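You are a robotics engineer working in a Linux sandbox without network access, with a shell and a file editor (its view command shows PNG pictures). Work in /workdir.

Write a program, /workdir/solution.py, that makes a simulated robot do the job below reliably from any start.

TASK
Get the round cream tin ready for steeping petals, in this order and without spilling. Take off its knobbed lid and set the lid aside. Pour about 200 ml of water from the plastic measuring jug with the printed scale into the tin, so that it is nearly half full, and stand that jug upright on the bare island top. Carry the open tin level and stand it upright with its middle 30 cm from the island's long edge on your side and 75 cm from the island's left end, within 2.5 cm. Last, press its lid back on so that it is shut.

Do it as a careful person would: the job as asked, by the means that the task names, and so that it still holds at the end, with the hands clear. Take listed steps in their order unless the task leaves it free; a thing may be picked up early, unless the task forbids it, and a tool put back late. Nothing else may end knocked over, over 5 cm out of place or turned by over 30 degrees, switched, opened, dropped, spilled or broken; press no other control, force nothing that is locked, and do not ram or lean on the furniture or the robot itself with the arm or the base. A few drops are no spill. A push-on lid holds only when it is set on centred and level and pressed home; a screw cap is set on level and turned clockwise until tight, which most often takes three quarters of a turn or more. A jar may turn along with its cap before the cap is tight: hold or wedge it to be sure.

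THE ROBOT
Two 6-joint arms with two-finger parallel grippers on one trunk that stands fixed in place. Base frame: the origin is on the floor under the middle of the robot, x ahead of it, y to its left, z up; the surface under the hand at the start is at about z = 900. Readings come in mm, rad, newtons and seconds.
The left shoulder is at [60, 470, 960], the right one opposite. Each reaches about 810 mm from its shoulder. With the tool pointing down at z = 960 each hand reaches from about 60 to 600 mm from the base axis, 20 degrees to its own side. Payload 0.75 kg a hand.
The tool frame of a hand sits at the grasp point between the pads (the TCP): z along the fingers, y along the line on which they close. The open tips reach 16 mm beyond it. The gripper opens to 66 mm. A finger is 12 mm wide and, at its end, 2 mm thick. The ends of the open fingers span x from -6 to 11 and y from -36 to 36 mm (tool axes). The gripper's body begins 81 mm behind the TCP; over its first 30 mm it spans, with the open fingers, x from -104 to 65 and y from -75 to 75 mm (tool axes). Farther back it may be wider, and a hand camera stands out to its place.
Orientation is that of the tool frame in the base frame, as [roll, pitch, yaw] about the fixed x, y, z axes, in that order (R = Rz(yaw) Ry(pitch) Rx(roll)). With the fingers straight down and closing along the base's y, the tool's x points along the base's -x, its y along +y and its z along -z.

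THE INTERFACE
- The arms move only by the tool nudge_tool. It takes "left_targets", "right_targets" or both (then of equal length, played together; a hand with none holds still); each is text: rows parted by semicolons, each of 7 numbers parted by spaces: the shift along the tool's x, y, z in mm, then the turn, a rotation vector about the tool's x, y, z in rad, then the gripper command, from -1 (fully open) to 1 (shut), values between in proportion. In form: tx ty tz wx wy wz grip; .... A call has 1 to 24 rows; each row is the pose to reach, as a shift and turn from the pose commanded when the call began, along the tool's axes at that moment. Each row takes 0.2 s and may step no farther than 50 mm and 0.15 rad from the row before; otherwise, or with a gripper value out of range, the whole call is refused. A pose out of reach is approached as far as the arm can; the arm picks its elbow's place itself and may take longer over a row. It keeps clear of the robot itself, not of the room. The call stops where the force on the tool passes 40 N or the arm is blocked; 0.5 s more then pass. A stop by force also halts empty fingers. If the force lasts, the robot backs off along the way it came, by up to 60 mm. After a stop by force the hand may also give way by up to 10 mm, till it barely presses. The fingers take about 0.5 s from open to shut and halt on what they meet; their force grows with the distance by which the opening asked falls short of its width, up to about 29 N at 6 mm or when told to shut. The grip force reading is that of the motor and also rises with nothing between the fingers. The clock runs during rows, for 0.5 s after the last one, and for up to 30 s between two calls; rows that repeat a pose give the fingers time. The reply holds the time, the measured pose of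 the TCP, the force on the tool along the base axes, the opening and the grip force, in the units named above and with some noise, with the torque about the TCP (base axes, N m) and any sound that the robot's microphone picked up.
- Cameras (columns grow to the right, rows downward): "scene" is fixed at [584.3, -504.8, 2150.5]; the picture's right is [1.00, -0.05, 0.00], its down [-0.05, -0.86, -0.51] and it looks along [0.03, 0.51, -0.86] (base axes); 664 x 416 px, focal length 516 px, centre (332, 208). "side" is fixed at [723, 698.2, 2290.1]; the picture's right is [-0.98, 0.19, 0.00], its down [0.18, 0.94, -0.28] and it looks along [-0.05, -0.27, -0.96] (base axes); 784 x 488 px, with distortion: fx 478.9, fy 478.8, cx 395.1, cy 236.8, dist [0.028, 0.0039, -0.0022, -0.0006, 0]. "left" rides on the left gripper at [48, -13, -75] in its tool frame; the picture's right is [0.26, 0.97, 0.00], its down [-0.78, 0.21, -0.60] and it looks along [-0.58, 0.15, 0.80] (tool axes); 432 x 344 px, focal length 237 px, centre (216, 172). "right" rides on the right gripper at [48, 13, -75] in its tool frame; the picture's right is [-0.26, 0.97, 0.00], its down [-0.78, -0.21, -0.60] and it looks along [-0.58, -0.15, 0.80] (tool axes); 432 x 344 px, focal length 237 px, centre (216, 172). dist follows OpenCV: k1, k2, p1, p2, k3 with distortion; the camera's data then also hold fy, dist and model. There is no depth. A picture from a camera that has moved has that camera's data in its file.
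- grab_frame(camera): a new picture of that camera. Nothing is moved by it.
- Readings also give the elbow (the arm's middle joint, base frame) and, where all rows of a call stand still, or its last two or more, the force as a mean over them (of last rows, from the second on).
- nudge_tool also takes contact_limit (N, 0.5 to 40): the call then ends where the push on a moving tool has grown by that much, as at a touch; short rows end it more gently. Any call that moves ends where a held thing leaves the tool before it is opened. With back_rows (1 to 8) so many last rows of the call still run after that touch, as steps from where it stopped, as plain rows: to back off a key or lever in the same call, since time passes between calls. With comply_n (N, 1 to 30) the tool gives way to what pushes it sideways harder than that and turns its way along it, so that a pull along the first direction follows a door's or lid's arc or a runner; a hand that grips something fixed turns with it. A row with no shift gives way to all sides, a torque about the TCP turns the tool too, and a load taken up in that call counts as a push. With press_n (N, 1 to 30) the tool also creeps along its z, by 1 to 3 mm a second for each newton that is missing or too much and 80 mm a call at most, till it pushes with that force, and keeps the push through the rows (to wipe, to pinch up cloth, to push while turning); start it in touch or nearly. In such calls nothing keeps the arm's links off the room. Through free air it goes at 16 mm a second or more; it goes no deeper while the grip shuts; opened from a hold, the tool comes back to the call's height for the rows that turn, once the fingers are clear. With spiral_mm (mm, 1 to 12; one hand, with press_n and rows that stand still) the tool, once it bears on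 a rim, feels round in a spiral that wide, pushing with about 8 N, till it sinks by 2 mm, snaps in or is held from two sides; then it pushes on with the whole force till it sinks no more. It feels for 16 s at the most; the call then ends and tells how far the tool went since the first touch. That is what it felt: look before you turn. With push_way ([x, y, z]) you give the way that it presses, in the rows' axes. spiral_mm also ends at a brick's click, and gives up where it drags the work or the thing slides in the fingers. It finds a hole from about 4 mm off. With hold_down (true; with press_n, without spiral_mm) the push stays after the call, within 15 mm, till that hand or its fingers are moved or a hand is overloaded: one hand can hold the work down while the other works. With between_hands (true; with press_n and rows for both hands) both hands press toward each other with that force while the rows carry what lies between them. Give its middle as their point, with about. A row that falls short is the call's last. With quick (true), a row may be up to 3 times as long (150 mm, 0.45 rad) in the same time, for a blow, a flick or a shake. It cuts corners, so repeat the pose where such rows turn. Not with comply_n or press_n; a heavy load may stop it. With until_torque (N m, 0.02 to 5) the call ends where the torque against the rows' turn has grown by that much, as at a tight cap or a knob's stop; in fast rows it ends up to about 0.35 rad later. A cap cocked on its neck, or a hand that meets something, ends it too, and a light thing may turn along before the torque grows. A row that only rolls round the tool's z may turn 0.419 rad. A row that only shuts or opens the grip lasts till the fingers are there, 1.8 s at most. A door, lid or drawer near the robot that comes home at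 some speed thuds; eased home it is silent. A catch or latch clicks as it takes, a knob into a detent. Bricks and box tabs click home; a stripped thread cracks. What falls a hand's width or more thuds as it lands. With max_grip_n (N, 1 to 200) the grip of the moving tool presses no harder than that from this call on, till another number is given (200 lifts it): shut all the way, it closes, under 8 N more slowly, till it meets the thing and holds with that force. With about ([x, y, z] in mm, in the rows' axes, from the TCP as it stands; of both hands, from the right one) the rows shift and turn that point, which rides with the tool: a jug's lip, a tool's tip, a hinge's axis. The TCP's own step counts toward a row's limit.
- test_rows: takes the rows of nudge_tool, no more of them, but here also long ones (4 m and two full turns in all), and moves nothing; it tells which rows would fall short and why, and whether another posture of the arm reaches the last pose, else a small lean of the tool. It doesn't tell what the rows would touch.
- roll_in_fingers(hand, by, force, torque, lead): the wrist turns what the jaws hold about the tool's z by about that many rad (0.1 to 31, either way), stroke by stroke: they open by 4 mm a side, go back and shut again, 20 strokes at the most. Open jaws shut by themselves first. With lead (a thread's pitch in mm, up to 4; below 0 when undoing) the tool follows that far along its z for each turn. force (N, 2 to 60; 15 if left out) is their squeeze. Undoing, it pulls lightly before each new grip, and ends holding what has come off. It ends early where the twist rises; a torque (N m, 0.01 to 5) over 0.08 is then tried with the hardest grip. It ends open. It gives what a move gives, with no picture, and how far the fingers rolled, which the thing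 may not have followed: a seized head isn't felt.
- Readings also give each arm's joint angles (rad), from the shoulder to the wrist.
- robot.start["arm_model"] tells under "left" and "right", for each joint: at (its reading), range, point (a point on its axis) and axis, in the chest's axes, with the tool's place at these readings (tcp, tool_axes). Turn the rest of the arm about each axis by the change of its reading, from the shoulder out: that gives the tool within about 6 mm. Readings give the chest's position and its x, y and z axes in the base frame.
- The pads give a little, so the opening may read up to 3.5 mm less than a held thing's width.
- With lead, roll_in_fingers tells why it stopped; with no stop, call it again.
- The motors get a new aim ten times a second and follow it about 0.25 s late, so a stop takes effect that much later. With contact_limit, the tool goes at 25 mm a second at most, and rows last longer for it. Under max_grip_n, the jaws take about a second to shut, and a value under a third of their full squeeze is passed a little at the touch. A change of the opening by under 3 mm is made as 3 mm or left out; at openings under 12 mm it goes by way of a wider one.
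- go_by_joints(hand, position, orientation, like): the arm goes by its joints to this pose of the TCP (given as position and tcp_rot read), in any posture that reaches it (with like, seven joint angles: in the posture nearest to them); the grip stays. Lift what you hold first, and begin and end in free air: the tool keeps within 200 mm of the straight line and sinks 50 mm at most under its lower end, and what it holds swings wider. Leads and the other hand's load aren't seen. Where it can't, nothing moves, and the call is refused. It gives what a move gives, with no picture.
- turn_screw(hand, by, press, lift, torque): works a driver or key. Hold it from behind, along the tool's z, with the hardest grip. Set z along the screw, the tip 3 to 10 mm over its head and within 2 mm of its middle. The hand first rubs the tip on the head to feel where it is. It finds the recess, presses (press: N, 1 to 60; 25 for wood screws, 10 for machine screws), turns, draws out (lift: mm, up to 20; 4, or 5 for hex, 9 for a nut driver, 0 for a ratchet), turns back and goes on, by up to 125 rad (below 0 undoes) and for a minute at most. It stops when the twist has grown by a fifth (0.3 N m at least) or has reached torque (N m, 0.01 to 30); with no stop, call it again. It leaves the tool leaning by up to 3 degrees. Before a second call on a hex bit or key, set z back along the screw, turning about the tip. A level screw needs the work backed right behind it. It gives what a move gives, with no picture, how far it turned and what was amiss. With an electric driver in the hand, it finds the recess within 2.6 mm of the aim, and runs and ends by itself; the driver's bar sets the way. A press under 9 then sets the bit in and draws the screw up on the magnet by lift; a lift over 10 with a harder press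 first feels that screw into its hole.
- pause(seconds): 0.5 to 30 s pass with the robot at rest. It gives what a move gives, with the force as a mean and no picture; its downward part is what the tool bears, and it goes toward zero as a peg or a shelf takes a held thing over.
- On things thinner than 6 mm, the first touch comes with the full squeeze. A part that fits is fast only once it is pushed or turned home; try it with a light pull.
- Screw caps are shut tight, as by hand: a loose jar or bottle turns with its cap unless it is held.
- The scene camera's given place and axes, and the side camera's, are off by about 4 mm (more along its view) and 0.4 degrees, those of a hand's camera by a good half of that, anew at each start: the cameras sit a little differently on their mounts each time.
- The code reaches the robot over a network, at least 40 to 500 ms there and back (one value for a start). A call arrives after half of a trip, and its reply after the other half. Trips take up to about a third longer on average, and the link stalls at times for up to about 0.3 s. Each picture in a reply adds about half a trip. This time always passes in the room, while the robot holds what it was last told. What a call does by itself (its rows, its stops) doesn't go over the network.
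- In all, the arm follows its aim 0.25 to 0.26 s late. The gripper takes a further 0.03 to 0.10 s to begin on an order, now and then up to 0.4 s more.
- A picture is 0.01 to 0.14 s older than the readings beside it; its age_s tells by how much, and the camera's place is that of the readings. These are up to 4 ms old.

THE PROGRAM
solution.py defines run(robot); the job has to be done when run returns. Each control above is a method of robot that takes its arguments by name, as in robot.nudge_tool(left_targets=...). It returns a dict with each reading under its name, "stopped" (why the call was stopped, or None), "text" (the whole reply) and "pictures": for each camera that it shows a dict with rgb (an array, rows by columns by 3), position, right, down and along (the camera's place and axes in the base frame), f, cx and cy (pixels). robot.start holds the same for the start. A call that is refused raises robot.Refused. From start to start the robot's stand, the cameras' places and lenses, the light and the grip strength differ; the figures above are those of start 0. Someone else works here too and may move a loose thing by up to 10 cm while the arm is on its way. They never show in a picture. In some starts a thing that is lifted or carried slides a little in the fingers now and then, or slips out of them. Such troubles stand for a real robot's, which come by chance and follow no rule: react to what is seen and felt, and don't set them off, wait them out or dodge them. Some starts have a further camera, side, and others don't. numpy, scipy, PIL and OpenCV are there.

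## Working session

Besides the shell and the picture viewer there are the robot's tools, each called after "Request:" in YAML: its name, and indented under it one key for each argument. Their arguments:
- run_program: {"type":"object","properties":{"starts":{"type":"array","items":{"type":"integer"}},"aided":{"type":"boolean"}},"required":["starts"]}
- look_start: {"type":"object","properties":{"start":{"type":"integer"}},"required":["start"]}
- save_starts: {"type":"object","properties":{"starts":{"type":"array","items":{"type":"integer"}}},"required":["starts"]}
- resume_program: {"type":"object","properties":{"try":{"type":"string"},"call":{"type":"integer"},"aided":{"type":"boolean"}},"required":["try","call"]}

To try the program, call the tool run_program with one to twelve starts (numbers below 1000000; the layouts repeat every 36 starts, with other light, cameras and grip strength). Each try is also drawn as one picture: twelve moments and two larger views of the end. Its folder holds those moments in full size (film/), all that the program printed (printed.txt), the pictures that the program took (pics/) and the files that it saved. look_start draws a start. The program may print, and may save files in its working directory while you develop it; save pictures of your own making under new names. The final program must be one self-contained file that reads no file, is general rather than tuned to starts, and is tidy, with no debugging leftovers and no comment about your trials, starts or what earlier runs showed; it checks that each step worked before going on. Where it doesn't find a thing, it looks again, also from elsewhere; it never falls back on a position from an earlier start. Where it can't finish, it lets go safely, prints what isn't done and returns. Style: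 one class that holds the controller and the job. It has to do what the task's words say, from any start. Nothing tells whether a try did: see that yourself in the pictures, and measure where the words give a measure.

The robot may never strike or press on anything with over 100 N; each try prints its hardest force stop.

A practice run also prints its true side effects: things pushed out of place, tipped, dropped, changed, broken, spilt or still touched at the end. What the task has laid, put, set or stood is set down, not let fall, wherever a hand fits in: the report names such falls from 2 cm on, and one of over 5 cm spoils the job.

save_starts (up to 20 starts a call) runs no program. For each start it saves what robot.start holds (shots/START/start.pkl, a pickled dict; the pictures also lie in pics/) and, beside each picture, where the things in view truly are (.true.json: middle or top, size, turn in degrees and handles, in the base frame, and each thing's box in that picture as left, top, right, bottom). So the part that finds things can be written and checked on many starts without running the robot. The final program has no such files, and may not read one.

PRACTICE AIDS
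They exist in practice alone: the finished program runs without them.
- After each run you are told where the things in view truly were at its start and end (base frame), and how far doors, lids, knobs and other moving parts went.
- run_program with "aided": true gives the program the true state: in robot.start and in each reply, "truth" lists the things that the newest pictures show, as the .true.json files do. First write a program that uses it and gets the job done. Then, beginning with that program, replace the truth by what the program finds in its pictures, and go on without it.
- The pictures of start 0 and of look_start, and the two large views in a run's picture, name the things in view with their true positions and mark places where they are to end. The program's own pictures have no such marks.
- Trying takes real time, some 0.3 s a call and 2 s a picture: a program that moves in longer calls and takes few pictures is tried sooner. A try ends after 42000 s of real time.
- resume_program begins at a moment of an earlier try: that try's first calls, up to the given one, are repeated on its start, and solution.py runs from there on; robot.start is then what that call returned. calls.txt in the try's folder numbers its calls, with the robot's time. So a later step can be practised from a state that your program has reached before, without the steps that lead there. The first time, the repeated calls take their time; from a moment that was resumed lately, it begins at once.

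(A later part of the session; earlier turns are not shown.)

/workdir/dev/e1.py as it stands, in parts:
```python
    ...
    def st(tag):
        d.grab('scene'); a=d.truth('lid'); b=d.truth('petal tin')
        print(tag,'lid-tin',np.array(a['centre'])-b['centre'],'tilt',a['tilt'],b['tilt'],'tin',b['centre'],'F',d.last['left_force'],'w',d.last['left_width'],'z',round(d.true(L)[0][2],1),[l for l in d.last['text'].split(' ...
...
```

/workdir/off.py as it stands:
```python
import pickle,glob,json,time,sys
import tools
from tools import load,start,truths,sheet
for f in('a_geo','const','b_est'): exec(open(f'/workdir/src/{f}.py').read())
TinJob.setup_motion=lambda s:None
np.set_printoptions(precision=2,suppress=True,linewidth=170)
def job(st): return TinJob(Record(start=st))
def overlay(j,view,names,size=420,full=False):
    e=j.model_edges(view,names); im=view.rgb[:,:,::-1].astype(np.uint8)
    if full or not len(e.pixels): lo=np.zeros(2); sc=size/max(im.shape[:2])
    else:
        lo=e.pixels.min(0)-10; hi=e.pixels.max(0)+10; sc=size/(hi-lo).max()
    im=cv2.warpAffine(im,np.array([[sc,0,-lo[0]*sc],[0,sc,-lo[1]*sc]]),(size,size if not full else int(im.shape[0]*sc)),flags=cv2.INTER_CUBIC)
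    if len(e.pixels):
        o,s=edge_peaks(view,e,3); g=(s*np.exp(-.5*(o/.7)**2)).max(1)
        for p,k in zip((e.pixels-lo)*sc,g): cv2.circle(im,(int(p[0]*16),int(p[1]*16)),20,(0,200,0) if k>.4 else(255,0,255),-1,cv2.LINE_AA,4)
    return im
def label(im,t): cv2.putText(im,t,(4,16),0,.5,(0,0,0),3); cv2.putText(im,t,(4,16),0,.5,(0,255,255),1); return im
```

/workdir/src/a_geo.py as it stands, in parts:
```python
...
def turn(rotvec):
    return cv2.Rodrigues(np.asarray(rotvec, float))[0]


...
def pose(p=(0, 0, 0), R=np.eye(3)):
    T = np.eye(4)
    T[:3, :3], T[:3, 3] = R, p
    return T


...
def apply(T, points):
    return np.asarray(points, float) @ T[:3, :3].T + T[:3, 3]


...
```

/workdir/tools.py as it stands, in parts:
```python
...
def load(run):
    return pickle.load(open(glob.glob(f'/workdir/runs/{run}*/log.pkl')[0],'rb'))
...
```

View /workdir/v/s.png

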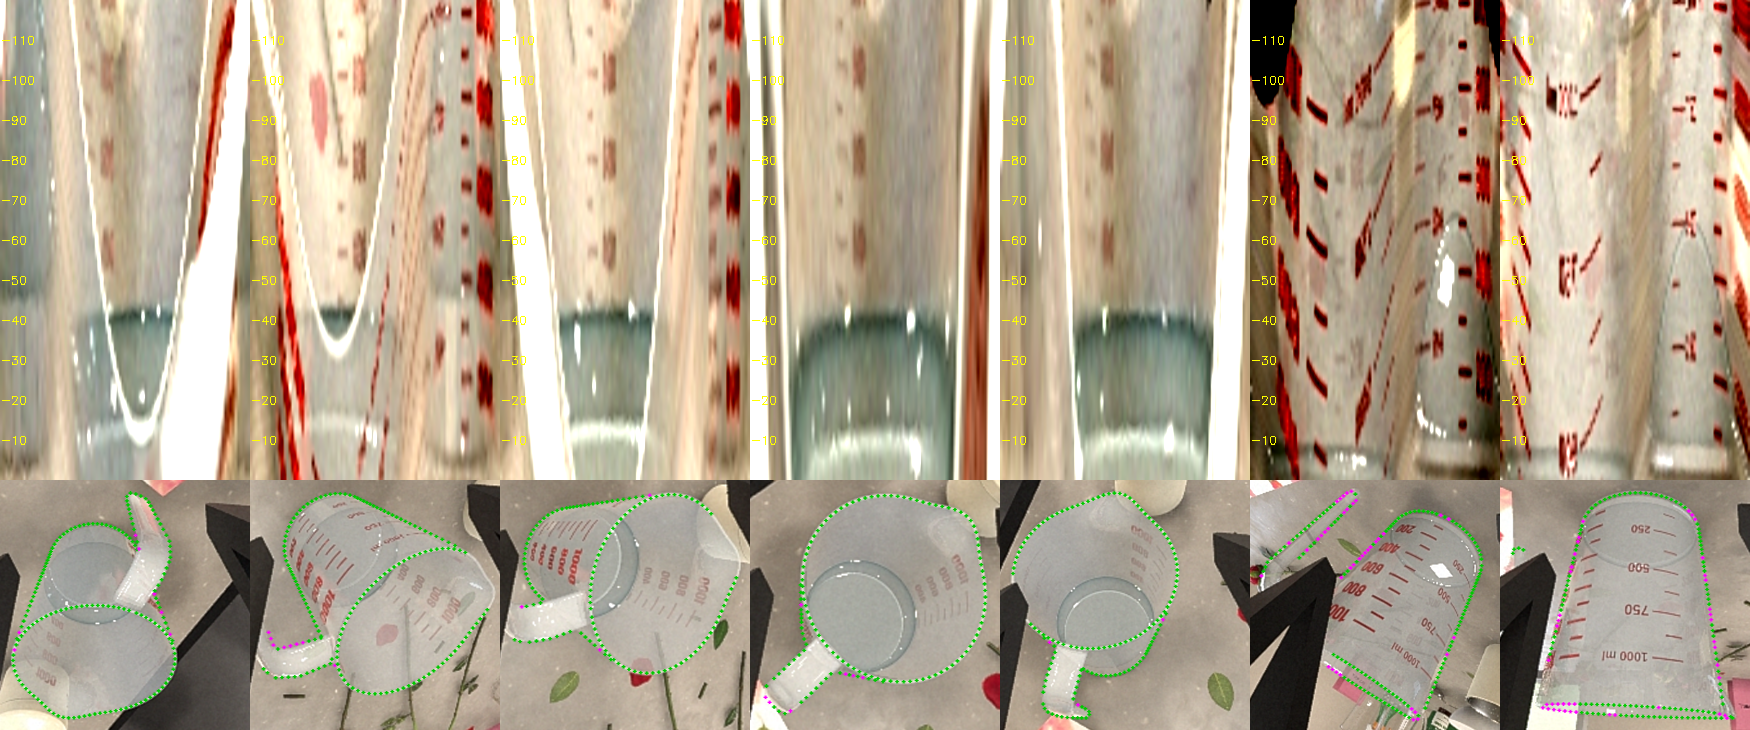

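```bash
cd /workdir && cat > t5.py <<'EOF'
from off import *
g=np.array(list(itertools.product(np.arange(-59,60,2.),np.arange(-59,60,2.),np.arange(2.5,144,1.)))); g=g[np.hypot(g[:,0],g[:,1])<47.8+.066*g[:,2]]
W=pickle.load(open('v/walls009.pkl','rb')); z=np.arange(75,0,-.5)
tl=[0,11,50,53,56,58,59,61,63,65,67,69,71,73,75,77,79,8]
for w,t in zip(W,tl):
    T=pose(R=turn([0,t*DEG,0])); ks=[np.sum(apply(T,g)[:,2]<apply(T,[x,0,144])[2])*4/1000 for x in(57,60,63)]
    c=np.log(w+10)-np.log(W[1]+10); b=(c[...,2]-c[...,0])[:,10:-10]; k=6
    cs=np.cumsum(b,0); st=np.median((cs[2*k:]-2*cs[k:-k]+cs[:-2*k])/k,1); zz=z[k:-k]-.25; i=st.argmax()
    print(t,np.round(330-np.array(ks)),'level',zz[i],'ml',round((zz[i]-2)*6.94),'step',st[i].round(3),'second',st[abs(zz-zz[i])>4].max().round(3))
EOF
python3 t5.py
```

```text
0 [-908. -908. -908.] level 3.75 ml 12 step 0.006 second 0.002
11 [-796. -790. -785.] level 71.75 ml 484 step 0.0 second 0.0
50 [-283. -251. -220.] level 6.25 ml 29 step 0.005 second 0.004
53 [-220. -186. -152.] level 6.75 ml 33 step 0.015 second 0.003
56 [-152. -116.  -81.] level 6.75 ml 33 step 0.01 second 0.002
58 [-107.  -71.  -36.] level 3.75 ml 12 step 0.012 second 0.005
59 [-84. -48. -13.] level 38.75 ml 255 step 0.008 second 0.006
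61 [-40.  -4.  29.] level 10.25 ml 57 step 0.041 second 0.019
63 [ 3. 38. 71.] level 12.25 ml 71 step 0.056 second 0.012
65 [ 44.  78. 110.] level 19.75 ml 123 step 0.073 second 0.019
67 [ 83. 116. 147.] level 21.75 ml 137 step 0.076 second 0.019
69 [119. 151. 180.] level 26.75 ml 172 step 0.073 second 0.011
71 [155. 185. 212.] level 32.75 ml 213 step 0.068 second 0.017
73 [187. 216. 241.] level 34.25 ml 224 step 0.077 second 0.018
75 [218. 244. 267.] level 36.25 ml 238 step 0.084 second 0.02
77 [246. 270. 289.] level 38.75 ml 255 step 0.088 second 0.015
79 [271. 292. 308.] level 41.25 ml 272 step 0.094 second 0.011
8 [-827. -822. -818.] level 42.75 ml 283 step 0.096 second 0.015
```

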